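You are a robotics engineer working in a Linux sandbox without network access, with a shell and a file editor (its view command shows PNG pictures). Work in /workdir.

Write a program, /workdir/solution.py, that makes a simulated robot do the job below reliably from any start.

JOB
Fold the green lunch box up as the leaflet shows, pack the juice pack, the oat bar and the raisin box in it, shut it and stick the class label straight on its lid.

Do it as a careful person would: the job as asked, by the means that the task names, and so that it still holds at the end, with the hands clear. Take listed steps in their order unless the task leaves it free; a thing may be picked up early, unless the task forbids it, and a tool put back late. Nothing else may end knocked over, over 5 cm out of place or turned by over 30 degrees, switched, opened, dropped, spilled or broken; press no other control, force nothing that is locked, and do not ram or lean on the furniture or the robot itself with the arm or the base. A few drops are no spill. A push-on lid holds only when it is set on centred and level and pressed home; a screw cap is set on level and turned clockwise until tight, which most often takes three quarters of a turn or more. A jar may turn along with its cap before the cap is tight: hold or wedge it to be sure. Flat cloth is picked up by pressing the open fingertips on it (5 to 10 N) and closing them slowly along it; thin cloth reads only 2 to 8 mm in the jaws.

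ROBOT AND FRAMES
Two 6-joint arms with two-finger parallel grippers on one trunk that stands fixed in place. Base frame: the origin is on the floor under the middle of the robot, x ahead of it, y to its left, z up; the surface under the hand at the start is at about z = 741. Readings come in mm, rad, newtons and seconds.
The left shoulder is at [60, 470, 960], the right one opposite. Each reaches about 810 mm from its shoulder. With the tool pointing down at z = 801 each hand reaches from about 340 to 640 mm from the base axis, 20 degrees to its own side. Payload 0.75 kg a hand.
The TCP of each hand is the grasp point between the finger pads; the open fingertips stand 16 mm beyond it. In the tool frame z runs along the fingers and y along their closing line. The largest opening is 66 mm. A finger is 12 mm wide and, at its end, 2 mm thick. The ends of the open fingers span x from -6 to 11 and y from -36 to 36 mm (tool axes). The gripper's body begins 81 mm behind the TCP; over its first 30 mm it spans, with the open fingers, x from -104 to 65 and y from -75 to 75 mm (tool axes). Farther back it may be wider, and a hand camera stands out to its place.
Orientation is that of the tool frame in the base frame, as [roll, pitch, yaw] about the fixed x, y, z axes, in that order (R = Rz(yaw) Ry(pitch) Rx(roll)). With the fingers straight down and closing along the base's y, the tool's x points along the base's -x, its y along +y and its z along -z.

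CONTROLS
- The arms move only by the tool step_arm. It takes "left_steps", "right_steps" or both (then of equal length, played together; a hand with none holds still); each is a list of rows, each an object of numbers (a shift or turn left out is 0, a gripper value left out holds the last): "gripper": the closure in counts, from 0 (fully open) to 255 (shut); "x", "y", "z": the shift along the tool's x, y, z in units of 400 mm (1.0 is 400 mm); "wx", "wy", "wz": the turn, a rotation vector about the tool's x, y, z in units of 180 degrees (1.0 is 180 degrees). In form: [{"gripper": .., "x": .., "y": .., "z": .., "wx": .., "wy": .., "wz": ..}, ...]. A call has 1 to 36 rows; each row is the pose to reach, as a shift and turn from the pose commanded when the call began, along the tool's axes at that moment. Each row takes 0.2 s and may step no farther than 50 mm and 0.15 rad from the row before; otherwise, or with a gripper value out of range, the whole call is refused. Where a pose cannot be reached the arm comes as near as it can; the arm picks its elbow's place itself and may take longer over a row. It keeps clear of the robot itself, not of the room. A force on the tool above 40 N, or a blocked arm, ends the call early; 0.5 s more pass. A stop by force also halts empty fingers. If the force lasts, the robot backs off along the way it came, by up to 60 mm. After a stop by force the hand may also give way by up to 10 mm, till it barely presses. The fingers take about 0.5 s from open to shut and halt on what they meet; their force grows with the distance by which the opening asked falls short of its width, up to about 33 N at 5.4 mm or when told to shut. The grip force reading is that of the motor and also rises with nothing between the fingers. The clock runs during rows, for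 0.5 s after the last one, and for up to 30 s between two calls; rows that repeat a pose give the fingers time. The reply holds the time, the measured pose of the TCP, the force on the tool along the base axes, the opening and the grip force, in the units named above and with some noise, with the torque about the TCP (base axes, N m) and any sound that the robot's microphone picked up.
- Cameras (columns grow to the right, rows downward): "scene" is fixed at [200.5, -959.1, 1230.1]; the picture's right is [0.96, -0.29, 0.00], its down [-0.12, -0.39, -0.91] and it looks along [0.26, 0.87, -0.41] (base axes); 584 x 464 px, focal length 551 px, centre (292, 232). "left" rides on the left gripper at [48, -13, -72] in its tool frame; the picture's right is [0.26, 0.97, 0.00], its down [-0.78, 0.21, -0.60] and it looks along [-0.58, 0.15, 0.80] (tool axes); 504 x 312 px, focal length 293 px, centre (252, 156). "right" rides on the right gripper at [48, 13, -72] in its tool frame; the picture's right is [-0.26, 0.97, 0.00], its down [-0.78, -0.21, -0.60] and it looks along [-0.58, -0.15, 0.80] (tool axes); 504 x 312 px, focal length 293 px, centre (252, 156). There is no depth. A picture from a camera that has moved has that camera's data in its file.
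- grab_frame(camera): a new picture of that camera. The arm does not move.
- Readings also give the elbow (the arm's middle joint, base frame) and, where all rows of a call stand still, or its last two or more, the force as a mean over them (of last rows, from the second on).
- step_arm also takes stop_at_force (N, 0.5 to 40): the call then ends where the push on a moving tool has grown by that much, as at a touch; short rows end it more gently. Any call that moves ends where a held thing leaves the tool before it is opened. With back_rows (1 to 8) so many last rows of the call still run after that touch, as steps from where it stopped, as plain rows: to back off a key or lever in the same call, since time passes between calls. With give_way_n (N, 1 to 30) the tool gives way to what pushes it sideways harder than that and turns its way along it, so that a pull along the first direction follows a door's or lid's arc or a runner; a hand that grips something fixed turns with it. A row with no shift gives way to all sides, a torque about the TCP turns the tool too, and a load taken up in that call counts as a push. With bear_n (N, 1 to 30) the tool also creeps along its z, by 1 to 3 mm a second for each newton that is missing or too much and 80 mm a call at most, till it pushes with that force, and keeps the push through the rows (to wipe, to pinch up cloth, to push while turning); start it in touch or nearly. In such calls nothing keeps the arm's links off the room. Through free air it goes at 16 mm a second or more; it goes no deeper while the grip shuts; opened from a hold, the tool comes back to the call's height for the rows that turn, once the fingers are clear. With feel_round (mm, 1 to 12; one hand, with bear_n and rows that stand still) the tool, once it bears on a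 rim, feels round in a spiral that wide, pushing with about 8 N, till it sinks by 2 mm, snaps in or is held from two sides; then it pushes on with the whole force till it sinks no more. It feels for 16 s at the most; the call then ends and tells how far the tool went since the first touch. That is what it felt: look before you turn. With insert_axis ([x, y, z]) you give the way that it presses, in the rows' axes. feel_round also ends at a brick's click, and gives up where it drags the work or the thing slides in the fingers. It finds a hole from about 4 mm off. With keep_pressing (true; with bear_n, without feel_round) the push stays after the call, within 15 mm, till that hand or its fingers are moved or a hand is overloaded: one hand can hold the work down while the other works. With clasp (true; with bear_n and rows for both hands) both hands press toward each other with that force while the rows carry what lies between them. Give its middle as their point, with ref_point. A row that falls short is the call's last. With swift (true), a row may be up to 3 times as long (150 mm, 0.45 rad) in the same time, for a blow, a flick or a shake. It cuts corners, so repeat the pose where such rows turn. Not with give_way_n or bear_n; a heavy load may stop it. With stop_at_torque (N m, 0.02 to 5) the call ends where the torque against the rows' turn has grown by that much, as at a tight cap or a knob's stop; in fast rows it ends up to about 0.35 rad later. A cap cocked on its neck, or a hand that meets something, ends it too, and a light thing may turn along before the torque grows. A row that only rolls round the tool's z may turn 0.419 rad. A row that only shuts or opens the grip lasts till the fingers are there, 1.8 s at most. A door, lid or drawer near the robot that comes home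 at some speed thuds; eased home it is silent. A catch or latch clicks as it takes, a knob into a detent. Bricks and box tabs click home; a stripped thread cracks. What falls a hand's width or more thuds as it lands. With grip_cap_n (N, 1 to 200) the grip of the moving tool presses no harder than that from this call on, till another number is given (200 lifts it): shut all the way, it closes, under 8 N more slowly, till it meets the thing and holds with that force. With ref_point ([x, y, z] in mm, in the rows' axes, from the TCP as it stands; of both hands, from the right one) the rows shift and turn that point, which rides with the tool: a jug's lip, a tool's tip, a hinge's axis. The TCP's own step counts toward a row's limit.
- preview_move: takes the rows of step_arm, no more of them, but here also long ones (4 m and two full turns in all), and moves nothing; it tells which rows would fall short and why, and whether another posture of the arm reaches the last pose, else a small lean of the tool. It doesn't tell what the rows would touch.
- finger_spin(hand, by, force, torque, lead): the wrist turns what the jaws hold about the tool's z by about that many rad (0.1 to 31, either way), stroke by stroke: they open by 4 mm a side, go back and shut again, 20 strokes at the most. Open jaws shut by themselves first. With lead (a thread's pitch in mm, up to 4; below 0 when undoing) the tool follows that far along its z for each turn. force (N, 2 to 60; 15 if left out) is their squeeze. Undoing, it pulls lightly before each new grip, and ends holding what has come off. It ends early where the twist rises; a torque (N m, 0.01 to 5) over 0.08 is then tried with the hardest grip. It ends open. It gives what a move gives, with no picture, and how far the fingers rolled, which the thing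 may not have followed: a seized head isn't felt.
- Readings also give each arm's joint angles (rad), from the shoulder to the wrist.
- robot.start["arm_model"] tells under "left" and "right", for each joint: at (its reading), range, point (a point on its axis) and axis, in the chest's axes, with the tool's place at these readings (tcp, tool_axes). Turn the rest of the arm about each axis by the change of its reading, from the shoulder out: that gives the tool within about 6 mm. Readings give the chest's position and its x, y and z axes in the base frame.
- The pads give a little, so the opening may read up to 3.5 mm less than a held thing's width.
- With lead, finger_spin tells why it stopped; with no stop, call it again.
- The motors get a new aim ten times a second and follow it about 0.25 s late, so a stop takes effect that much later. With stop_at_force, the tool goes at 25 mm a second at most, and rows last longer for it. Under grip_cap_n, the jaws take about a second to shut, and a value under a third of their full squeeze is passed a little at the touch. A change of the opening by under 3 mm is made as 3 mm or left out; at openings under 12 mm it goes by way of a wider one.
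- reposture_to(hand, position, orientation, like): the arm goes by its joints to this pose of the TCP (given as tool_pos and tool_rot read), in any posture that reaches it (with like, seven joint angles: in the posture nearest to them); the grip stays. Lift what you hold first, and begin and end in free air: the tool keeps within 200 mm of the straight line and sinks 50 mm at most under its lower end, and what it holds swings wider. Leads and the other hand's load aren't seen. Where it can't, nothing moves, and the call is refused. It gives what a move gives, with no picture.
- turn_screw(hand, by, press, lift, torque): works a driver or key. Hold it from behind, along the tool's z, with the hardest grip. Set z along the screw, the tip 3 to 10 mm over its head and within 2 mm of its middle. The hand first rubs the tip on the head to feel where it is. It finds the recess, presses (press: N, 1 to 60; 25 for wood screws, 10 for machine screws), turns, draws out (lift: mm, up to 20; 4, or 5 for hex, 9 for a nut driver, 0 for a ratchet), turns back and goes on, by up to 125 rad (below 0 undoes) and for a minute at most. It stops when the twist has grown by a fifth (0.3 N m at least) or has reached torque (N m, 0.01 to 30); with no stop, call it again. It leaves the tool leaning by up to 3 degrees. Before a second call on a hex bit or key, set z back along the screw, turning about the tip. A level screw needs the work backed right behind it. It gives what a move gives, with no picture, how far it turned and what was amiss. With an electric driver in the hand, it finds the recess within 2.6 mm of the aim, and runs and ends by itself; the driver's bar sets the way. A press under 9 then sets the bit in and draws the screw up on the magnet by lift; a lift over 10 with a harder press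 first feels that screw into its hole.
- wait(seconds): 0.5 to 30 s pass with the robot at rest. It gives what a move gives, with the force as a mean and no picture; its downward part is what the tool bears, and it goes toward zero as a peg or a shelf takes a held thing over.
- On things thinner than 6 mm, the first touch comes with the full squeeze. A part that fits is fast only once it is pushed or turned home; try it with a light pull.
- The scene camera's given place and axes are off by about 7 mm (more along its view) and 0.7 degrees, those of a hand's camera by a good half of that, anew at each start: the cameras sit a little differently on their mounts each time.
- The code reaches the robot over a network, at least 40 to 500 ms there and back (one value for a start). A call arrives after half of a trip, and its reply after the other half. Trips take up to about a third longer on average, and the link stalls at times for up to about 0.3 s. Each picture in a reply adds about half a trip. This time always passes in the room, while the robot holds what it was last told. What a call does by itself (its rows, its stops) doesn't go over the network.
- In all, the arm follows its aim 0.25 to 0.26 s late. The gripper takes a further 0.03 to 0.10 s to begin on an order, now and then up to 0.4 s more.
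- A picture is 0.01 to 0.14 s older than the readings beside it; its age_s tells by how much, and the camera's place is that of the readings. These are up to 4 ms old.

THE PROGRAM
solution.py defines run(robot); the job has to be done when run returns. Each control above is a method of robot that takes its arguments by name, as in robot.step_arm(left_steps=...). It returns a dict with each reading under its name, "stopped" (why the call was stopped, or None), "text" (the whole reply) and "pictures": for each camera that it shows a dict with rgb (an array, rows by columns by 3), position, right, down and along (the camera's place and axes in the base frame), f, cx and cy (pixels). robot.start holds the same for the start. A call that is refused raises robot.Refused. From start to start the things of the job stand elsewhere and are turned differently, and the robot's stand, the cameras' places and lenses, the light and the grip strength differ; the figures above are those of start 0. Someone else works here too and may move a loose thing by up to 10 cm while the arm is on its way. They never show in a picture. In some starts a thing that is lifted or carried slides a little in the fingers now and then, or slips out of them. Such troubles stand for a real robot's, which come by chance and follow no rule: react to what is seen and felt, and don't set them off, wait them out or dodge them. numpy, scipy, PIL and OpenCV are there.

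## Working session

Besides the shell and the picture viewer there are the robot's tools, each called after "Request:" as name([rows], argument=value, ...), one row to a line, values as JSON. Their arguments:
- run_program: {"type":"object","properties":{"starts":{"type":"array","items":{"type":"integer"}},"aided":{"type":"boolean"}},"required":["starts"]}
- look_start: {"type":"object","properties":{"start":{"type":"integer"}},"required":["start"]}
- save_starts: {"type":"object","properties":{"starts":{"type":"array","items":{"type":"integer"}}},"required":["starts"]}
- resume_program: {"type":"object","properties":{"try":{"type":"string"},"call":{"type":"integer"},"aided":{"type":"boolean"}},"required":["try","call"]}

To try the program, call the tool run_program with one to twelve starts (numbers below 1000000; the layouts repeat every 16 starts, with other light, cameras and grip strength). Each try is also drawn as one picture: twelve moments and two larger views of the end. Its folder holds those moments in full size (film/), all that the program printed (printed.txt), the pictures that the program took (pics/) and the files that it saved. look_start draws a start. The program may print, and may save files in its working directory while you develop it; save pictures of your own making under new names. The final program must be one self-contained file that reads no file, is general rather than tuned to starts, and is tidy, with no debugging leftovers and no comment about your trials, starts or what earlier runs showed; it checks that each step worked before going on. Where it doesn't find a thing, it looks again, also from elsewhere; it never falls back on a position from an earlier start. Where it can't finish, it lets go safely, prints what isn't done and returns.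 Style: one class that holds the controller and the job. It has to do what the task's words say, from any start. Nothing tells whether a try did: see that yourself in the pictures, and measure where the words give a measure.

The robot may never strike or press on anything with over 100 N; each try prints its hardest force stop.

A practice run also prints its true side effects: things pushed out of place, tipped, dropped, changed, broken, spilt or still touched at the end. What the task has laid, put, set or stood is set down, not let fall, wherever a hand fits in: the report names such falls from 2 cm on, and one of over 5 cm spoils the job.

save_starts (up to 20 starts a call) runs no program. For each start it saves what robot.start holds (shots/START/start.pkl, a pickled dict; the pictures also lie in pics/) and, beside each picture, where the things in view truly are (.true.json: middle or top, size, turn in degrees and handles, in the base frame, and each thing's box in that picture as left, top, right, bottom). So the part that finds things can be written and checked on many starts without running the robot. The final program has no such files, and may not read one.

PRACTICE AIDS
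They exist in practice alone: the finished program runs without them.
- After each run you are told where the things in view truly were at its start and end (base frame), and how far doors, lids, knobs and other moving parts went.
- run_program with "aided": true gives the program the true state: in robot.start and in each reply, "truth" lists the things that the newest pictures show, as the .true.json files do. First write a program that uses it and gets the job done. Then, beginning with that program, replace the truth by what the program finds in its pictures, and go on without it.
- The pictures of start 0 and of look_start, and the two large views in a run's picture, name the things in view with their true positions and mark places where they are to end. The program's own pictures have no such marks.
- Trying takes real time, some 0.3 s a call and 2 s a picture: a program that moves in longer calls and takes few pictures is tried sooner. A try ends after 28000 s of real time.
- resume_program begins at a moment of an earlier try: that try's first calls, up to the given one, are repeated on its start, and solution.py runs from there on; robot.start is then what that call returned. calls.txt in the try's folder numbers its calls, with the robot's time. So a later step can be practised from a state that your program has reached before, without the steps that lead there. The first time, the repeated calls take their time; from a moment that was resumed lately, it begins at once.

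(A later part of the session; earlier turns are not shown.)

```bash
cd /workdir && cat > /tmp/d.py <<'E'
import sys,time; sys.path.insert(0,'/workdir/dev')
from off import *
R={}
ims=[]
for i in range(48):
    j=LunchBoxJob(Still(i)); T=truth(i); v=j.snap('scene'); j.state[TABLE]=T['green lunch box']['centre'][2]
    H=cv2.cvtColor(np.float32(v.rgb),cv2.COLOR_RGB2HSV); TS={t['name']:t for t in json.load(open(f'/workdir/shots/{i}/pics/000_scene.true.json'))['things']}
    for n in FOOD:
        if n not in TS: print(i,n,'not in view'); continue
        l,t,r,b=TS[n]['box']; h=H[max(t,0):b,max(l,0):r].reshape(-1,3); h=h[(abs(wrap(h[:,0]-2*FOOD[n][1]))<45)&(h[:,1]>.3)]
        if len(h): R.setdefault(n,[]).append(np.median(h,0)*(1,100,1))
        if i in (7,22,9,41):
            m=(abs(wrap(H[...,0]-2*FOOD[n][1]))<24)&(H[...,1]>.5)&(H[...,1]*H[...,2]>25)
            print(i,n,[(round(b.area),round(norm(b.place-T[n]['centre']))) for b in j.blobs(v,m,T[n]['centre'][2])[:4]])
for n,r in R.items(): print(n,np.percentile(r,(0,10,50,90,100),axis=0).T)
E
python /tmp/d.py
```

```text
7 juice pack [(7946, 69), (6514, 624), (6500, 894), (2828, 811)]
7 oat bar [(1358, 17), (224, 82)]
7 raisin box []
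9 juice pack [(30127, 172), (1854, 44), (633, 31), (208, 350)]
9 oat bar [(884, 43), (751, 38), (348, 17)]
9 raisin box [(780, 23), (487, 41)]
22 juice pack [(1295, 47), (585, 52)]
22 oat bar [(934, 22), (863, 59), (205, 9)]
22 raisin box [(1830, 50)]
41 juice pack [(2576, 51), (128, 36)]
41 oat bar [(909, 50), (692, 38), (257, 11)]
41 raisin box [(796, 47), (372, 19)]
juice pack [[ 10.4  21.1  28.6  31.9  34.7]
 [ 41.2  56.1  62.9  73.9  83.2]
 [ 79.4 100.3 135.2 185.6 209.9]]
oat bar [[211.2 213.6 219.7 222.6 225.4]
 [ 45.1  48.5  62.9  75.2  80.3]
 [ 80.  106.2 140.6 193.7 226.9]]
raisin box [[259.2 265.2 270.4 277.4 288.3]
 [ 39.3  43.9  50.8  59.4  65.5]
 [ 37.1  73.6 117.6 159.6 187.6]]
```

```bash
cd /workdir && python - <<'E'
import sys; sys.path.insert(0,'dev')
from ed import *
sub('00',"(0 to 180)","(degrees)")
sub('00',"10), 'oat bar': (vec(32, 84, 17), 107), 'raisin box': (vec(42, 60, 18), 138)}","26), 'oat bar': (vec(32, 84, 17), 217), 'raisin box': (vec(42, 60, 18), 274)}")
put('50','''
    def find_leaflet(self, view):
        """Seeks a large bright board with green pictures on it."""
        grey = view.rgb.mean(2)
        votes, ink = self.standing_out(grey, 9)
        paper = cv2.dilate(grey, np.ones((15, 15))) > np.percentile(grey, 85)
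        votes += paper * (6 * np.clip(ink - 0.1, 0, 0.3) + 6 * view.card) - 0.15
        votes = np.where(self.in_sight(view, self.state[TABLE], self.things), votes, -0.2)
        pose, _ = max((self.locate([(view, votes, LEAFLET[None])], (*(self.state[:2] + polar(330, a)), a, self.state[TABLE]), (130, 130, 45, 0))
                       for a in range(-120, 121, 30)), key=lambda fit: fit[1])
        self.things['leaflet'] = SimpleNamespace(body=solid(np.vstack([LEAFLET - 8 * X, LEAFLET * (1.2, 1, 0)]) * (1, 1.05, 1), 14), pose=pose)

    def spot(self, view, image, near, reach, size):
        """The place on the level of near, and within reach of it, where a patch of this size stands out most in the image."""
        steps = np.arange(-reach, reach, 4)
        places = near + corners(steps, steps, (0,))
        plan = self.sample(np.float32(image), self.project(view, places).reshape(len(steps), -1, 2))
        return places[(cv2.GaussianBlur(plan, (0, 0), size / 12) - 1.3 * cv2.GaussianBlur(plan, (0, 0), size / 3)).argmax()]

    def food_clue(self, view, name, near, reach):
        """The place where the colour of a piece of food shows best, the votes for it there, and how many are in favour."""
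        size, hue = FOOD[name]
        tint, strength, brightness = np.moveaxis(cv2.cvtColor(np.float32(view.rgb), cv2.COLOR_RGB2HSV), 2, 0)
        colour = strength * brightness / (brightness + 25) * np.exp(-(wrap(tint - hue) / 26) ** 4)
        place = self.spot(view, colour ** 2, near, reach, size[1])
        around = np.int32(self.project(view, place + corners((-75, 75), (-75, 75), (-20, 20))))
        colour *= cv2.fillConvexPoly(np.zeros(colour.shape, np.uint8), cv2.convexHull(around), 1)
        pose, focal = self.eye(view)
        brush = cv2.getStructuringElement(cv2.MORPH_ELLIPSE, [2 * int(20 * focal / norm(place - pose[:3, 3])) + 1] * 2)
        patch = cv2.morphologyEx(np.uint8(colour > max(0.5 * cv2.blur(colour, (3, 3)).max(), 0.2)), cv2.MORPH_CLOSE, brush)
        return place, np.where(patch, 1, -0.6 * self.in_sight(view, near[2], FOOD)), patch.sum()

    def find_food(self, view, name, near, reach):
        """Fits a piece of food to the picture, lying on the level of near and within reach of it."""
        size = FOOD[name][0]
        place, votes, count = self.food_clue(view, name, near + size[2] / 2 * Z, reach)
        body = corners(*np.outer(size, (-0.5, 0.5)))
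        pose, score = self.locate([(view, votes, body[BLOCK_FACES,])], (*place[:2], 0, place[2]), (35, 35, 90, 0))
        area = cv2.contourArea(cv2.convexHull(np.float32(self.project(view, apply(pose, body)))))
        self.quality = score / 2 / max(area, count)
        if score < 0.7 * max(area, count):
            return False
        self.things[name] = SimpleNamespace(body=solid(body), pose=pose)
        return True

    def find_label(self, view):
        """Seeks a small green patch beside a white one on something black."""
        height = self.state[TABLE] - FEEDER[0, 2]
        grey = view.rgb.mean(2)
        for blob in self.blobs(view, (view.card > 0.35) & (grey > 30) & self.in_sight(view, height, ['feeder']), height):
            if 300 < blob.area < 4000:
                pose, _ = self.locate(self.label_clues(view, blob.place), (*blob.place[:2], 0, height), (35, 35, 180, 0))
                white, black = (np.percentile(self.sample(grey, self.project(view, apply(pose, spots))[None]), 70)
                                for spots in (corners(range(-24, 25, 8), range(-32, 9, 8), (0,)), corners((-46, 46), range(0, 81, 10), (0,))))
                self.quality = white, black, blob.area
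                if black and white > max(2.2 * black, 50):
                    self.things['feeder'] = SimpleNamespace(body=solid(np.vstack([FEEDER, LABEL])), pose=pose)
                    return True
        return False
''')
E
sed -i 's/j.find_food(v,n)/j.find_food(v,n,j.state[:3],600)/' /tmp/c.py
export OMP_NUM_THREADS=1; (python /tmp/c.py 0 & python /tmp/c.py 1; wait) | sort -n
```

```text
 0  0 b9 leaf 276 247 69 | 1 -1 q0.8 | 1 0 q0.9 | 1 -0 q0.6 | L 2 1 q4.0
 0 16 b11 leaf 272 265 69 | 1 -1 q0.7 | 2 0 q0.9 | 1 0 q0.6 | NO LABEL
 0 32 b1 leaf 269 268 69 | 3 -0 q0.8 | 1 1 q0.8 | 1 -1 q0.6 | L 411 85 q3.0
 1  1 b4 leaf 163 -153 -60 | 3 2 q0.6 | 6 0 q0.5 | 5 4 q0.5 | L 7 1 q2.6
 1 17 b9 leaf 193 -170 -56 | 3 2 q0.7 | 4 1 q0.5 | 1 2 q0.5 | L 1 0 q4.5
 1 33 b19 leaf 186 -162 -58 | 4 1 q0.7 | 2 1 q0.5 | 2 1 q0.5 | L 7 0 q4.3
 2  2 b8 leaf 71 384 79 | 2 1 q0.8 | 3 8 q0.5 | 2 1 q0.4 | L 7 2 q4.3
 2 18 b14 leaf 75 370 78 | 2 1 q0.7 | 7 14 q0.5 | 1 3 q0.4 | L 5 3 q3.0
 2 34 b5 leaf 66 389 80 | 2 1 q0.9 | 2 2 q0.6 | 4 2 q0.4 | L 7 0 q4.1
 3  3 b14 leaf 165 254 47 | 3 0 q0.9 | 1 1 q0.7 | 3 0 q0.6 | L 6 2 q3.5
 3 19 b7 leaf 161 256 51 | 3 2 q0.9 | 4 1 q0.7 | 2 0 q0.5 | L 422 38 q3.0
 3 35 b16 leaf 164 266 55 | 8 -0 q0.9 | 3 1 q0.7 | 3 1 q0.5 | L 9 1 q3.1
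 4  4 b18 leaf -62 413 85 | 7 6 q0.9 | NONE | 9 -10 q0.4 | L 422 -62 q2.3
 4 20 b14 leaf -51 407 94 | 2 1 q0.8 | 3 1 q0.5 | NONE | L 10 1 q3.9
 4 36 b5 leaf -256 183 103 | 2 2 q0.4 | NONE | NONE | NO LABEL
 5  5 b8 leaf -76 401 114 | 270 -20 q0.6 | 5 1 q0.4 | NONE | L 6 1 q3.3
 5 21 b9 leaf 5 336 103 | 5 0 q0.7 | 6 1 q0.6 | 6 3 q0.7 | L 3 2 q3.9
 5 37 b16 leaf -78 388 108 | NONE | 4 1 q0.6 | 3 -6 q0.4 | L 7 1 q2.9
 6  6 b4 leaf -210 326 122 | 2 -1 q0.6 | 2 -1 q0.7 | 4 -4 q0.6 | L 5 3 q3.1
 6 22 b7 leaf -238 341 126 | NONE | 12 -0 q0.6 | 11 -8 q0.4 | L 6 -5 q3.7
 6 38 b15 leaf -211 324 121 | 1 0 q0.7 | 3 -1 q0.8 | 3 -2 q0.8 | NO LABEL
 7  7 b13 leaf -369 -66 -161 | 10 -1 q0.8 | 11 -5 q0.5 | NONE | L 3 -1 q2.9
 7 23 b19 leaf -345 -84 -166 | 8 -7 q0.9 | 4 5 q0.4 | NONE | L 5 -0 q4.6
 7 39 b14 leaf -333 -81 -162 | 9 8 q0.5 | 5 -0 q0.6 | NONE | L 2 -1 q4.5
 8  8 b9 leaf 117 273 103 | 1 -1 q0.5 | 4 -4 q0.6 | 3 2 q0.5 | L 10 -2 q4.3
 8 24 b20 leaf 109 287 106 | 2 -1 q0.5 | 3 -2 q0.7 | 3 -2 q0.5 | L 8 4 q3.1
 8 40 b18 leaf 99 294 103 | 2 -1 q0.6 | 5 -1 q0.8 | 3 -1 q0.4 | L 393 93 q3.2
 9  9 b17 leaf -164 337 143 | 4 -1 q0.6 | 0 2 q0.9 | 2 -0 q0.6 | L 34 26 q2.6
 9 25 b6 leaf -165 335 140 | 1 -2 q0.8 | 3 3 q0.6 | 2 -2 q0.7 | L 6 -2 q3.4
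 9 41 b24 leaf -166 335 140 | 2 -1 q0.7 | 2 1 q0.6 | 1 -10 q0.4 | L 339 34 q2.6
10 10 b11 leaf 72 337 63 | 4 -3 q0.8 | NONE | NONE | L 2 1 q4.7
10 26 b7 leaf 65 334 63 | 5 -4 q0.9 | 5 -5 q0.4 | NONE | L 1 0 q5.0
10 42 b7 leaf 97 330 74 | NONE | 6 -0 q0.4 | 4 -2 q0.4 | L 5 -3 q3.7
11 11 b10 leaf -101 212 83 | 6 -0 q0.9 | 3 1 q0.6 | NONE | L 3 0 q4.3
11 27 b7 leaf 77 335 77 | NONE | 10 16 q0.5 | 15 -5 q0.5 | L 7 -2 q4.4
11 43 b13 leaf 101 309 92 | 2 0 q0.8 | 4 -1 q0.5 | 3 -2 q0.6 | NO LABEL
12 12 b12 leaf 159 204 78 | 3 2 q0.7 | 2 0 q0.9 | 3 -1 q0.6 | L 5 -1 q2.8
12 28 b23 leaf 156 218 78 | 5 -0 q0.8 | 3 1 q0.8 | 1 -2 q0.5 | L 10 -2 q4.8
12 44 b5 leaf 154 232 72 | 2 0 q0.8 | 2 -1 q0.9 | 1 1 q0.7 | NO LABEL
13 13 b11 leaf 172 -135 -74 | NONE | 3 -5 q0.4 | NONE | L 6 -1 q3.2
13 29 b5 leaf 74 -299 -82 | 3 -1 q0.8 | 4 -4 q0.6 | NONE | L 6 -0 q4.9
13 45 b13 leaf 42 -310 -73 | 3 -1 q0.7 | 1 0 q0.5 | 3 -0 q0.5 | NO LABEL
14 14 b13 leaf -77 368 97 | 2 -7 q0.8 | NONE | 10 10 q0.5 | L 525 -32 q2.3
14 30 b2 leaf -77 375 97 | 2 -3 q0.8 | 5 1 q0.4 | 9 9 q0.6 | L 7 -1 q5.1
14 46 b9 leaf -86 334 99 | NONE | NONE | 5 7 q0.6 | L 4 -1 q4.4
15 15 b13 leaf 291 35 2 | 2 -1 q0.8 | 2 -0 q0.5 | 1 3 q0.7 | L 1 2 q3.4
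15 31 b8 leaf 304 53 2 | 5 -1 q0.5 | 6 -6 q0.6 | 2 -3 q0.5 | L 5 -1 q3.5
15 47 b23 leaf 302 46 4 | NONE | 4 -6 q0.4 | 11 1 q0.5 | L 274 54 q2.4
```

```bash
cd /workdir && cat > /tmp/d.py <<'E'
import sys,time; sys.path.insert(0,'/workdir/dev')
from off import *
ims=[]
for i in (36,21,11,13,47,22):
    j=job(i); v=j.snap('scene'); j.find_leaflet(v); im=np.uint8(np.clip(v.rgb,0,255)).copy()
    cv2.polylines(im,[np.int32(j.project(v,apply(j.things['leaflet'].pose,LEAFLET)))],True,(255,0,0))
    for n in FOOD:
        p,vo,c=j.food_clue(v,n,j.state[:3]+10*Z,600); cs,_=cv2.findContours(np.uint8(vo>0),cv2.RETR_EXTERNAL,1); cv2.drawContours(im,cs,-1,(0,255,0))
    ims.append(im[40:420])
tile(ims,3)
E
python /tmp/d.py
```

```text
(no output)
```

View /tmp/m.png

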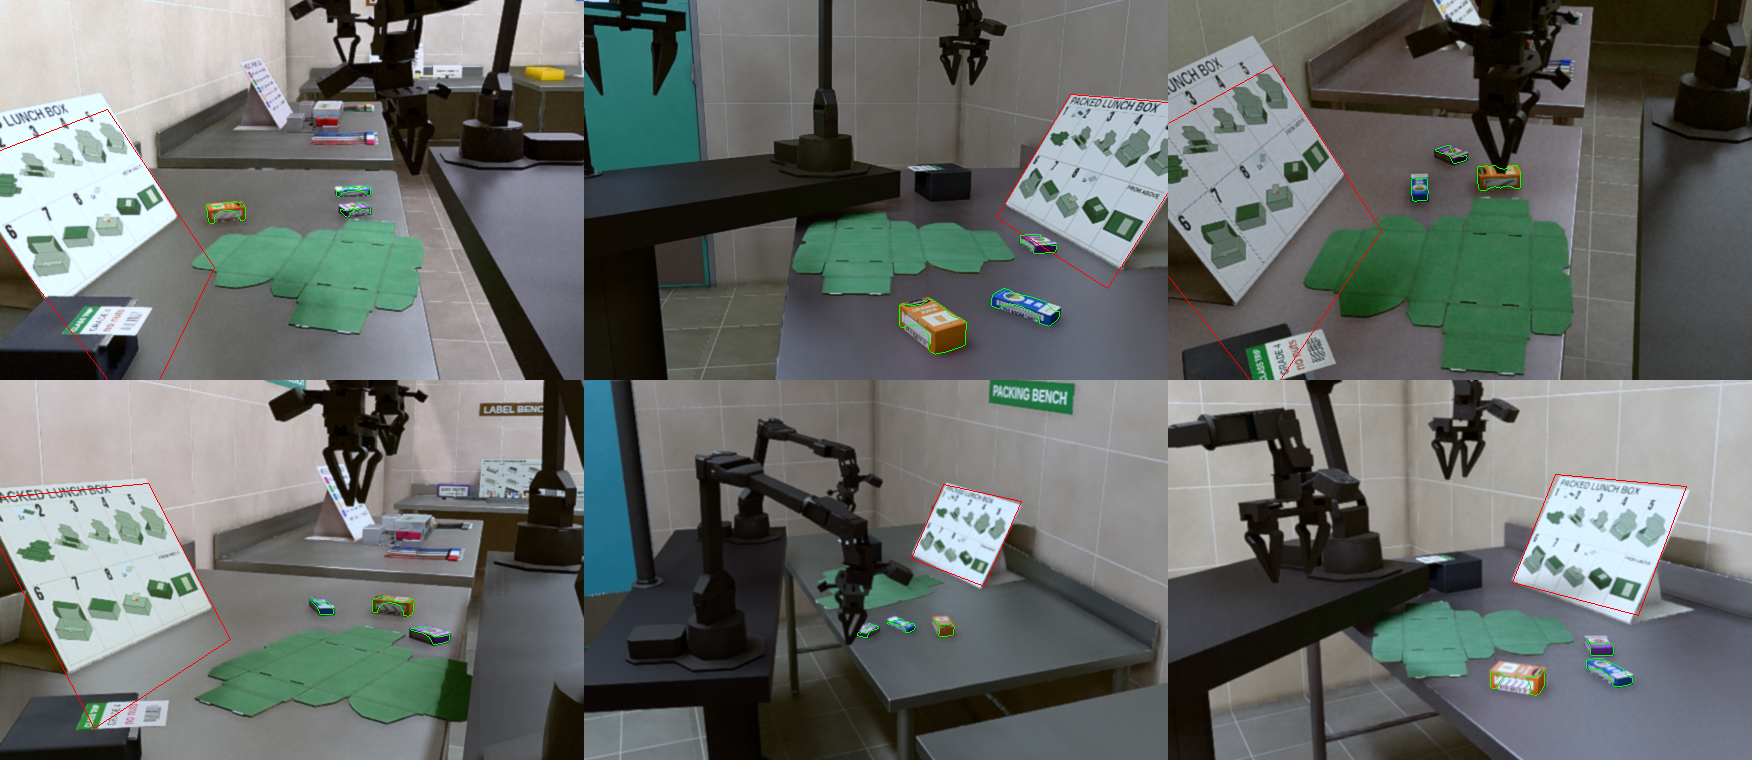

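```bash
cd /workdir && python - <<'E'
import sys; sys.path.insert(0,'dev')
from ed import *
put('50','''
    @staticmethod
    def wiped(image, size):
        """The image with dark print up to this size wiped off it."""
        return cv2.morphologyEx(image, cv2.MORPH_CLOSE, cv2.getStructuringElement(cv2.MORPH_ELLIPSE, [int(size / 2) * 2 + 1] * 2))

    @staticmethod
    def standing_out(image, size):
        """Votes for what is brighter than its surroundings."""
        level = np.log(image + 10)
        return np.clip((level - cv2.GaussianBlur(level, (0, 0), size)) / 0.15, -1, 1)

    def scale_at(self, view, place):
        """Pixels to the millimetre."""
        pose, focal = self.eye(view)
        return focal / norm(place - pose[:3, 3])

    def find_leaflet(self, view):
        """Seeks a large bright board with green pictures on it."""
        paper, seen = self.wiped(view.rgb.mean(2), 31), self.in_sight(view, self.state[TABLE], self.things)
        pictures = view.card * seen * (paper > np.percentile(paper, 70))
        if (pictures > 0.2).sum() < 100:
            return False
        level = np.median(paper[pictures > 0.2])
        votes = self.standing_out(paper, 6) + 3 * pictures + np.clip(4 * (paper / level - 0.8), -1, 0) - 0.05
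        clues = [(view, np.where(seen, votes, -0.2), LEAFLET[None])]
        pose, _ = max((self.locate(clues, (*(self.state[:2] + polar(350, a)), a, self.state[TABLE]), (130, 130, 45, 0))
                       for a in range(-120, 121, 20)), key=lambda fit: fit[1])
        self.things['leaflet'] = SimpleNamespace(body=solid(np.vstack([LEAFLET - 8 * X, LEAFLET * (1.2, 1, 0)]) * (1, 1.05, 1), 14), pose=pose)
        return True

    def food_clue(self, view, name, near, reach):
        """The place where the colour of a piece of food shows best, the votes for it there, and how many are in favour."""
        size, hue = FOOD[name]
        tint, strength, brightness = np.moveaxis(cv2.cvtColor(np.float32(view.rgb), cv2.COLOR_RGB2HSV), 2, 0)
        colour = strength * brightness / (brightness + 25) * np.exp(-(wrap(tint - hue) / 26) ** 4)
        place = self.spot(view, colour ** 2, near, reach, size[1])
        colour *= self.filled(view, self.project(view, place + corners((-75, 75), (-75, 75), (-20, 20))))
        patch = self.wiped(np.uint8(colour > max(0.5 * cv2.blur(colour, (3, 3)).max(), 0.2)), 40 * self.scale_at(view, place))
        outlines = cv2.findContours(patch, cv2.RETR_EXTERNAL, cv2.CHAIN_APPROX_SIMPLE)[0]
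        if outlines:
            least = 0.15 * max(map(cv2.contourArea, outlines))
            patch = self.filled(view, np.vstack([outline for outline in outlines if cv2.contourArea(outline) >= least]))
        return place, np.where(patch, 1, -0.6 * self.in_sight(view, near[2], self.things)), patch.sum()

    @staticmethod
    def filled(view, pixels):
        """The mask of the pixels' convex hull."""
        return cv2.fillConvexPoly(np.zeros(view.card.shape, np.uint8), cv2.convexHull(np.int32(np.clip(pixels, -4000, 4000))), 1)

    def label_clues(self, view, place):
        size = max(5 * self.scale_at(view, place), 3)
        return [(view, self.standing_out(self.wiped(view.rgb[..., 1], size), 1.3 * size), LABEL[None]), (view, view.vote, HEADER[None])]

    def find_label(self, view):
        """Seeks a small green patch beside a white one on something black."""
        height = self.state[TABLE] - FEEDER[0, 2]
        grey, fits = view.rgb.mean(2), []
        seen = cv2.erode(np.uint8(self.in_sight(view, self.state[TABLE], ['feeder'])), np.ones((5, 5))) > 0
        for blob in self.blobs(view, (view.card > 0.25) & (grey > 30) & seen, height):
            if 300 < blob.area < 5000:
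                pose, score = self.locate(self.label_clues(view, blob.place), (*blob.place[:2], 0, height), (35, 35, 180, 0))
                white, black = (np.percentile(self.sample(grey, self.project(view, apply(pose, spots))[None]), 70)
                                for spots in (corners(range(-24, 25, 8), range(-32, 9, 8), (0,)), corners((-46, 46), range(0, 81, 10), (0,))))
                if black and white > max(2.2 * black, 50):
                    fits.append((white / black, pose))
        if fits:
            self.things['feeder'] = SimpleNamespace(body=solid(np.vstack([FEEDER, LABEL])), pose=max(fits, key=lambda fit: fit[0])[1])
        return bool(fits)
''')
E
cat > /tmp/c.py <<'E'
import sys,time; sys.path.insert(0,'/workdir/dev')
from off import *
def P(t): return shift(vec(*t['centre']))@turn(Z,t['yaw'])
for l in range(int(sys.argv[1]),16,2):
  o='%2d'%l
  for i in (l,l+16,l+32):
    j=job(i); T=truth(i); v=j.snap('scene'); j.find_leaflet(v); M=P(T['green lunch box'])@shift(-1.5*Z)@inv(j.footing()); Q=inv(j.footing())@j.things['leaflet'].pose
    o+=' || %.0f %.0f %.0f'%(*Q[:2,3],bearing(Q[:,0]))
    for n in FOOD:
        if j.find_food(v,n,j.state[:3],600):
            D=inv(P(T[n]))@M@j.things[n].pose
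            if norm(D[:2,3])>12 or j.quality<.5: o+=' %s %.0f q%.1f'%(n[0],norm(D[:2,3]),j.quality)
        else: o+=' NO'+n[0]
    if j.find_label(v):
        D=inv(P(T['class label']))@M@j.things['feeder'].pose
        if norm(D[:2,3])>12: o+=' L %.0f %.0f'%(norm(D[:2,3]),bearing(D[:,0]))
    else: o+=' NOL'
    pickle.dump({n:(t.body.corners,M@t.pose) for n,t in j.things.items()},open(f'/workdir/shots/{i}/things.pkl','wb'))
  print(o)
E
cp /tmp/c.py dev/det.py; export OMP_NUM_THREADS=1; (python /tmp/c.py 0 & python /tmp/c.py 1; wait) | sort -n
```

```text
 0 || 273 258 69 || 262 270 66 NOL || 261 304 72
 1 || -546 -109 -137 || 182 -164 -58 || 184 -161 -60
 2 || 71 387 79 || 65 385 78 || 34 445 83
 3 || 526 -171 3 || 161 262 51 || 168 323 60
 4 || -384 -335 -103 || -32 398 88 || -347 -366 -81
 5 || 548 -131 15 j 271 q0.6 || -78 386 106 || -83 390 107
 6 || -210 326 121 || -196 321 121 || 494 161 52 NOL
 7 || 376 -406 -12 NOr NOL || -362 -75 -160 NOr || 467 -316 -5 NOr
 8 || 107 289 105 || 84 302 103 || 99 294 102
 9 || -165 336 142 L 34 26 || -164 334 140 || -176 332 140
10 || 104 335 67 || -454 -121 -115 || 89 340 74
11 || -536 -107 -115 || 109 331 86 r 16 q0.6 || 94 321 91 NOL
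12 || 145 243 81 || 139 249 78 || 152 251 74 NOL
13 || 315 454 83 || 62 -318 -82 || 47 -316 -73 NOL
14 || -99 -521 -56 || -276 -441 -83 || -67 374 98
15 || -55 -528 -67 || 304 56 1 || 296 47 1 NOL
```

```bash
cd /workdir && cat > /tmp/d.py <<'E'
import sys,time; sys.path.insert(0,'/workdir/dev')
from off import *
ims=[]
for i in (1,3,4,7,14,15,34,13):
    j=job(i); v=j.snap('scene'); L=j.locate; R=[]
    def loc(c,*a): r=L(c,*a); R.append((r[1],c[0][1])); return r
    j.locate=loc; j.find_leaflet(v); print(i,[round(r[0]) for r in R]); im=np.uint8(np.clip(128+100*np.dstack([R[0][1]]*3),0,255)).copy()
    cv2.polylines(im,[np.int32(j.project(v,apply(j.things['leaflet'].pose,LEAFLET)))],True,(255,0,0),2)
    ims.append(cv2.resize(im,None,fx=.6,fy=.6))
tile(ims,4)
E
python /tmp/d.py
```

```text
1 [2340, 3323, 6901, 6148, 4993, 4189, 4206, 5388, 5812, 5813, 5624, 5386, -365]
3 [0, 4220, 5963, 6901, 5182, 4525, 5441, 5443, 5442, 5443, 683, -1508, -40]
4 [475, -676, -1467, 452, 7737, 8574, 8574, 8574, 6586, 3625, 5850, 8075, 9592]
7 [846, -388, -2462, 3866, 5680, 5678, 5678, 4363, 2274, 669, 0, 10483, 9152]
14 [501, 173, 1227, 6680, 6680, 6682, 6682, 3665, 2529, 3522, 3569, 8398, 9760]
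15 [3117, 1843, 9683, 9610, 8956, 4428, 8376, 8377, 8376, 8374, 8378, -1224, 339]
34 [32, 118, 7299, 10761, 5406, 9357, 11143, 11153, 11156, 11144, -3933, -708, 586]
13 [687, 309, -3249, 8340, 9076, 9434, 9434, 9434, 7527, 5926, 5767, 6095, 13782]
```

View /tmp/m.png

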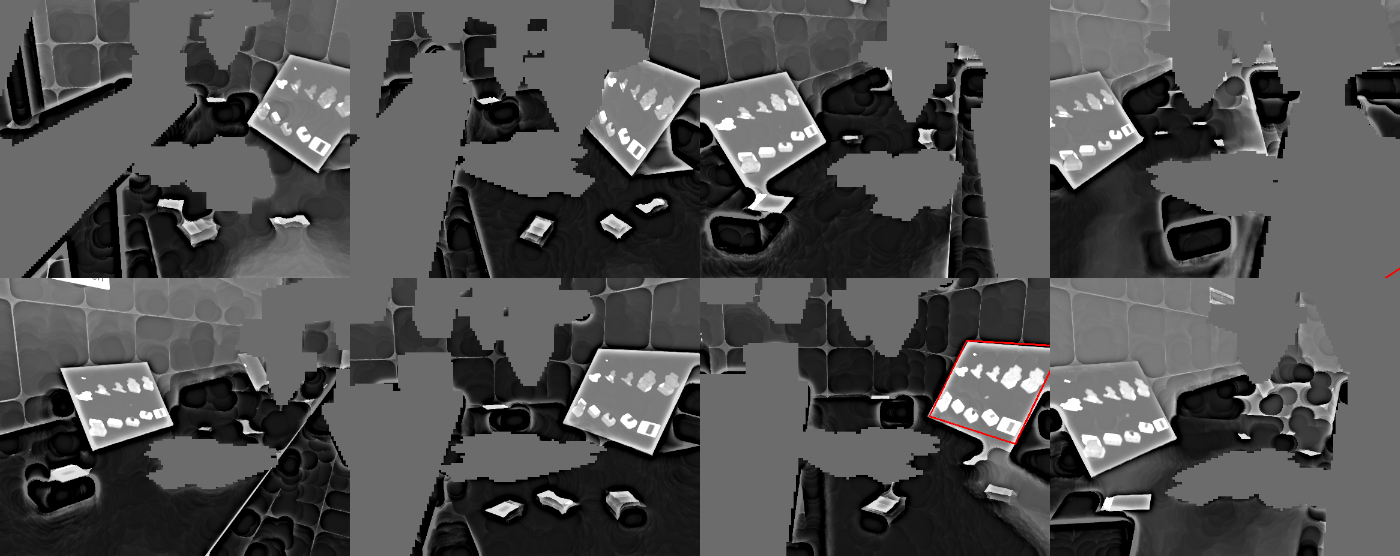

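```bash
cd /workdir && python - <<'E'
import sys; sys.path.insert(0,'dev')
from ed import *
put('50','''
    def coverage(self, view, sums, points, poses):
        """For each pose of the points, the votes within their outline; sums holds the votes added up along each row."""
        pixels = np.float32(self.project(view, points @ poses[:, :3, :3].transpose(0, 2, 1) + poses[:, None, :3, 3]) + (0.5, 1))
        top, bottom = np.clip([pixels[..., 1].min(1), pixels[..., 1].max(1)], 0, len(sums) - 1)
        rows = np.linspace(top, bottom, 129)[1::2]
        (x0, y0), (x1, y1) = (pixels[:, ends].T[:, :, None] for ends in np.triu_indices(len(points), 1))
        share = (rows - y0) / np.where(y0 == y1, 1e-6, y1 - y0)
        columns, crossed = np.clip(x0 + share * (x1 - x0), 0, sums.shape[1] - 1), np.abs(share - 0.5) <= 0.5
        right = columns.max(0, where=crossed, initial=0)
        left = np.minimum(columns.min(0, where=crossed, initial=np.inf), right)
        return (self.sample(sums, np.dstack([right, rows])) - self.sample(sums, np.dstack([left, rows]))).mean(0) * (bottom - top)
''')
s=open(F('50')).read().replace('faces','points').replace('body[BLOCK_FACES,]','body').replace('score / 2 / max','score / max').replace('score < 0.7 * max','score < 0.45 * max').replace('(2000, 1)','(1200, 1)').replace('(300, 0.25','(200, 0.25').replace('range(-120, 121, 20)','range(-120, 121, 30)')
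open(F('50'),'w').write(s)
sub('00','BLOCK_FACES = [(0, 1, 3, 2), (4, 5, 7, 6), (0, 1, 5, 4), (2, 3, 7, 6), (0, 2, 6, 4), (1, 3, 7, 5)]\n','')
E
export OMP_NUM_THREADS=1; time (python /tmp/c.py 0 & python /tmp/c.py 1; wait) | sort -n
```

```text
 0 || 318 -324 -77 NOL || 314 -327 -77 NOL || 317 -325 -77 NOL
 1 || -410 194 124 NOL || -410 195 123 NOL || -409 197 123 NOL
 2 || -9 -454 -122 NOL || 315 -326 -77 NOL || 315 -326 -77 NOL
 3 || 174 -419 -99 L 13 161 || 172 -420 -99 NOL || 176 -418 -98 NOL
 4 || 452 -43 -37 NOL || 451 -50 -37 NOL || 450 -54 -38 L 336 57
 5 || 183 -415 -97 j 271 q0.6 NOL || 180 -417 -98 NOL || 179 -417 -98 NOL
 6 || 453 -32 -35 NOL || 299 -342 -80 NOL || 453 -26 -34 NOL
 7 || -55 450 66 NOr NOL || -450 -59 156 NOr NOL || -449 -64 157 NOr L 760 -32
 8 || 152 -428 -102 NOL || 156 -426 -101 NOL || 410 -195 -57 NOL
 9 || 452 36 -27 NOL || 453 31 -27 NOL || 452 40 -26 NOL
10 || 55 -450 -114 L 47 15 || 361 -274 -68 L 35 61 || 360 -276 -69 NOL
11 || 411 -192 -56 NOL || 410 -193 -56 r 16 q0.6 NOL || 408 -198 -57 NOL
12 || 284 -354 -82 NOL || 279 -358 -83 NOL || 283 -355 -83 NOL
13 || -453 -21 152 NOL || -453 -12 150 L 1627 162 || -453 -12 150 NOL
14 || 431 142 -13 NOL || 431 141 -13 NOL || 431 141 -13 NOL
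15 || -307 -334 -164 NOL || -305 -335 -163 NOL || -312 -329 -165 NOL
real	0m25.937s
user	0m49.877s
sys	0m1.409s
```

```bash
cd /workdir && sed -i 's/LEAFLET\[None\]/LEAFLET/; s/LABEL\[None\]/LABEL/; s/HEADER\[None\]/HEADER/' dev/src/50_survey.py; sed -i 's/\[\[0, 1, 3, 2\]\]//' dev/src/00_head.py
export OMP_NUM_THREADS=1; time (python /tmp/c.py 0 & python /tmp/c.py 1; wait) | sort -n
```

```text
 0 || 272 263 69 || 264 270 68 NOL || 272 263 69
 1 || 187 -161 -60 || 188 -166 -59 || 200 -168 -59
 2 || 64 396 81 || 61 389 79 || 60 398 80
 3 || 166 258 46 || 160 264 51 || 161 288 54
 4 || -64 408 87 || -42 401 92 || -56 411 87
 5 || -88 389 108 j 271 q0.6 || -80 387 106 || -75 384 107
 6 || -211 327 121 || -218 330 122 || -211 326 121 NOL
 7 || -371 -66 -160 NOr NOL || -360 -76 -161 NOr || -358 -73 -161 NOr
 8 || 102 295 106 || 100 296 105 || 92 298 103
 9 || -167 335 142 L 34 24 || -171 333 140 || -173 332 140
10 || 86 343 63 || 98 351 62 || 92 337 74
11 || 78 332 80 || 107 333 85 r 16 q0.6 || 93 331 87 NOL
12 || 144 245 80 || 143 242 78 || 152 250 73 NOL
13 || 58 -322 -83 || 63 -317 -82 || 45 -317 -75 NOL
14 || -70 379 98 || -74 374 98 || -72 361 99
15 || 307 50 3 || 300 50 1 || 300 52 2 NOL
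real	0m29.913s
user	0m56.652s
sys	0m1.301s
```

```bash
cd /workdir && python - <<'E'
import sys; sys.path.insert(0,'dev')
from ed import *
put('50','''
    @staticmethod
    def nearest_hand(place):
        return min(HANDS, key=lambda hand: norm(place - SHOULDER[hand]))

    def find(self, view, name, near, reach):
        return self.find_food(view, name, near, reach) if name in FOOD else self.find_label(view)

    def seek(self, name):
        """Looks for a thing with a hand camera: where the scene camera shows it, else all round the box."""
        self.things.pop(name, None)
        places = [self.state[:2] + polar(400, a) for a in (90, -90, 45, -45, 135, -135, 0)]
        if self.find(self.snap('scene'), name, self.state[:3], 650):
            places.insert(0, self.things.pop(name).pose[:2, 3])
        for place in places:
            place = np.r_[place, self.state[TABLE]]
            with contextlib.suppress(Setback):
                if self.find(self.look(place + 40 * Z, Z, 290, hand=self.nearest_hand(place)), name, place, 250):
                    return
        raise Setback(f'the {name} is not to be seen')

    def survey(self):
        """Finds all things, and takes the table to be the area that they span."""
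        self.wake()
        self.find_blank()
        self.find_leaflet(self.snap('scene'))
        for hand in HANDS:
            self.park(hand)
        if not (self.find_blank() or self.find_blank()):
            raise Setback('the blank is not to be seen')
        self.find_leaflet(self.snap('scene'))
        self.seek('feeder')
        view = self.snap('scene')
        for name in FOOD:
            self.find_food(view, name, self.state[:3], 650)
        self.workers = [hand for hand in HANDS if norm(self.state[:3] - SHOULDER[hand]) < 830]
        for hand in self.workers:
            self.calibrate(hand)
        self.find_leaflet(self.snap('scene'))
        for name in list(FOOD) + ['feeder']:
            self.seek(name)
        points = np.vstack([apply(pose, body.corners) for body, pose in self.room_bodies()[1:] + self.box_bodies()[:1]])
        self.table = ConvexHull(points[:, :2]).equations - (0, 0, 25)
''')
put('40','''
    def overlap(self, poses, points):
        """For each pose of the points, how far they lie within the part of the table that is known."""
        moved = poses[:, :2] @ np.insert(points, 3, 1, axis=1).T
        return -(self.table[:, :2] @ moved + self.table[:, 2:]).max((1, 2))
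''')
sub('40',"self.panels['floor'].body.corners) + 8)","self.panels['floor'].body.corners) + 30)")
sub('60','''        def plan(angle, x, lean, flip):
            poses = [self.pose_of('front', {'front': a}) for a in spread(max(now, 39), angle, 6)]''','''        def plan(angles, x, lean, flip):
            poses = [self.pose_of('front', {'front': a}) for a in spread(*angles, 6)]''')
sub('60',"angles = (now,) if now > 50 else (90, 60) if now > 16 else ()","angles = [(now, now)] if now > 50 else [(max(now, 39), 90), (62, 90), (55, 60)] if now > 16 else ()")
sub('60',"choices(angle=angles,","choices(angles=angles,")
sub('60','''        def plan(peak, x, lean, flip):
            angles = through([max(self.angle('front'), 38)], [peak]''','''        def plan(peak, start, x, lean, flip):
            angles = through([max(self.angle('front'), start)], [peak]''')
sub('60',"choices(peak=(148, 143), x=(35, -35), lean=(0, 15, -15), flip=(1, -1))","choices(peak=(147, 140), start=(38, 62), x=(35, -35), lean=(0, 25, -25), flip=(1, -1))")
m=open('dev/mock.py').read()
m=m.replace("{i%16}","{i}")
m=m.replace("    J.observe=observe;","""    TH=pickle.load(open(f'/workdir/shots/{i}/things.pkl','rb'))
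    def P(t): return shift(vec(*t['centre']))@turn(Z,t['yaw'])
    TH.update({n:(corners(*np.outer(FOOD[n][0],(-.5,.5))),P(T[n])) for n in FOOD},feeder=(np.vstack([FEEDER,LABEL]),P(T['class label'])))
    def give(s,n):
        if not s.tries: s.things[n]=SimpleNamespace(body=solid(TH[n][0],14),pose=TH[n][1])
        elif n not in s.things: s.things[n]=s.had[n]
        s.had=dict(getattr(s,'had',{}),**s.things); return True
    J.find_leaflet=lambda s,v:give(s,'leaflet'); J.find_label=lambda s,*a:give(s,'feeder'); J.find_food=lambda s,v,n,*a:give(s,n)
    J.observe=observe;""")
open('dev/mock.py','w').write(m)
h=open('dev/harness.py').read()
a=h.index('    def true_things'); b=h.index('    def angles(')
h=h[:a]+'''    def check_things(s):
        T=s.robot.truth; o=''
        for n,t in s.things.items():
            k={'feeder':'class label'}.get(n,n)
            if k in T: o+=' %s %s %.1f'%(n[:3],t.pose[:3,3]-T[k]['centre'],wrap(bearing(t.pose[:,0])-T[k]['yaw'],180))
        print('things',o)
'''+h[b:]
h=h.replace("*['%.0f'%x if isinstance(x,float) else x for x in v.values()]","*[x if isinstance(x,str) else np.int32(x) for x in v.values()]")
open('dev/harness.py','w').write(h)
E
sed -i 's/\$(seq 0 15)/$(seq 0 15) 18 34 21 22 23 40 26 42 27 44 45 30 46 31/g' dev/mall.sh
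cat > /tmp/t.py <<'E'
def st(j,tag,*names):
    j.snap('scene'); T=j.robot.truth; b=T['green lunch box']
    print(tag,j.robot.n,'w%.1f'%j.width(),'box',apply(inv(j.footing()),vec(*b['centre']))[:2].round(),round(wrap(b['yaw']-j.state[YAW])),b['tilt'],*['%s=%.1f'%(abbr(n),T[TN[n]]['now']) for n in TN if any(k in n for k in names)],(np.array(j.reply[j.hand+'_contact_force'])@j.footing()[:3,:3]).round())
def tray(j,n=36):
    for k in range(n):
        S=j.tray_strokes()
        if not S: return
        j.perform(*S); j.mark('s%d'%j.robot.n)
E
cat /tmp/t.py - > /tmp/a.py <<'E'
def test(j):
    j.cheat=True; j.survey(); j.check_things(); j.mark('survey'); tray(j)
E
python dev/build.py < /tmp/a.py; python dev/dbg.py; time timeout 570 dev/mall.sh | cut -c7-
```

```text
0 cpu 21 pics 81 strokes 17 slides 3 t 360.2 
1 cpu 34 pics 91 strokes 20 slides 5 t 382.6 
2 cpu 29 pics 75 strokes 17 slides 3 t 311.4 
3 cpu 44 pics 92 strokes 20 slides 6 t 392.6 
4 cpu 31 pics 85 strokes 18 slides 3 t 382.4 
5 cpu 22 pics 78 strokes 18 slides 4 t 335.0 
6 cpu 12 pics 38 strokes 2 slides 0 t 101.4 Setback('there is no room to fold the front')
7 cpu 6 pics 41 strokes 3 slides 0 t 110.0 Setback('there is no room to fold the back')
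8 cpu 29 pics 81 strokes 19 slides 5 t 342.4 
9 cpu 40 pics 65 strokes 11 slides 3 t 234.2 Setback('there is no room to fold the left back ear')
10 cpu 22 pics 78 strokes 18 slides 2 t 336.2 
11 cpu 43 pics 101 strokes 23 slides 8 t 456.8 
12 cpu 33 pics 85 strokes 19 slides 5 t 353.2 
13 cpu 36 pics 89 strokes 19 slides 5 t 398.8 
14 cpu 4 pics 31 strokes 0 slides 0 t 82.2 Setback('there is no room to lift the front')
15 cpu 41 pics 92 strokes 20 slides 6 t 409.4 
18 cpu 40 pics 89 strokes 19 slides 5 t 407.0 
34 cpu 57 pics 96 strokes 22 slides 5 t 445.6 
21 cpu 20 pics 78 strokes 18 slides 4 t 327.6 
22 cpu 23 pics 77 strokes 18 slides 3 t 316.8 
23 cpu 46 pics 81 strokes 19 slides 4 t 352.4 
40 cpu 32 pics 87 strokes 19 slides 5 t 385.2 
26 cpu 7 pics 30 strokes 0 slides 0 t 79.6 Setback('there is no room to lift the front')
42 cpu 13 pics 36 strokes 2 slides 0 t 114.8 Setback('there is no room to fold the front')
27 cpu 5 pics 31 strokes 0 slides 0 t 83.8 Setback('there is no room to lift the front')
44 cpu 41 pics 92 strokes 20 slides 6 t 416.2 
45 cpu 37 pics 88 strokes 19 slides 5 t 395.8 
30 cpu 31 pics 86 strokes 18 slides 3 t 386.8 
46 cpu 38 pics 95 strokes 21 slides 7 t 437.2 
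31 cpu 57 pics 104 strokes 25 slides 10 t 458.6 
real	7m59.090s
user	13m57.178s
sys	0m49.435s
```

```bash
cd /workdir && for i in 6 7 9 14 26 42 27; do grep -v -e MARK -e Setback -e '^$' -e try /tmp/mo_$i.txt | (head -1; true) ; grep -v -e MARK -e Setback -e '^$' /tmp/mo_$i.txt | tail -2; done; python dev/build.py < /tmp/a.py
```

```text
START 6 cpu 12 pics 38
DO 70 t95 lift the front pinching l 40 40 0 1 @337 45 -102 r507/-45
WAY free 1069 leeway [40.] reach 21 goals 374 both 0
START 7 cpu 6 pics 41
DO 84 t103 lift the left back ear pinching r 50 78 12 1 @347 133 156 r668/91
WAY free 800 leeway [16.] reach 408 goals 12 both 0
START 9 cpu 40 pics 65
  try [500. -52. 700.] True drag the box False
  try [340. -72. 800.] True drag the box False
START 14 cpu 4 pics 31
things  jui [0. 0. 0.] 0.0 oat [0. 0. 0.] 0.0 rai [0. 0. 0.] 0.0 fee [0. 0. 0.] -0.0
WAY free 2141 leeway [48.7] reach 1 goals 124 both 0
START 26 cpu 7 pics 30
things  jui [0. 0. 0.] 0.0 oat [0. 0. 0.] 0.0 rai [0. 0. 0.] 0.0 fee [0. 0. 0.] 0.0
WAY free 1055 leeway [55.] reach 35 goals 839 both 0
START 42 cpu 13 pics 36
DO 68 t108 lift the front pinching l 50 -40 0 1 @335 142 -68 r428/-18
WAY free 1040 leeway [34.9] reach 31 goals 459 both 0
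START 27 cpu 5 pics 31
things  jui [0. 0. 0.] 0.0 oat [0. 0. 0.] 0.0 rai [0. 0. 0.] 0.0 fee [0. 0. 0.] 0.0
WAY free 771 leeway [33.] reach 1 goals 169 both 0
```

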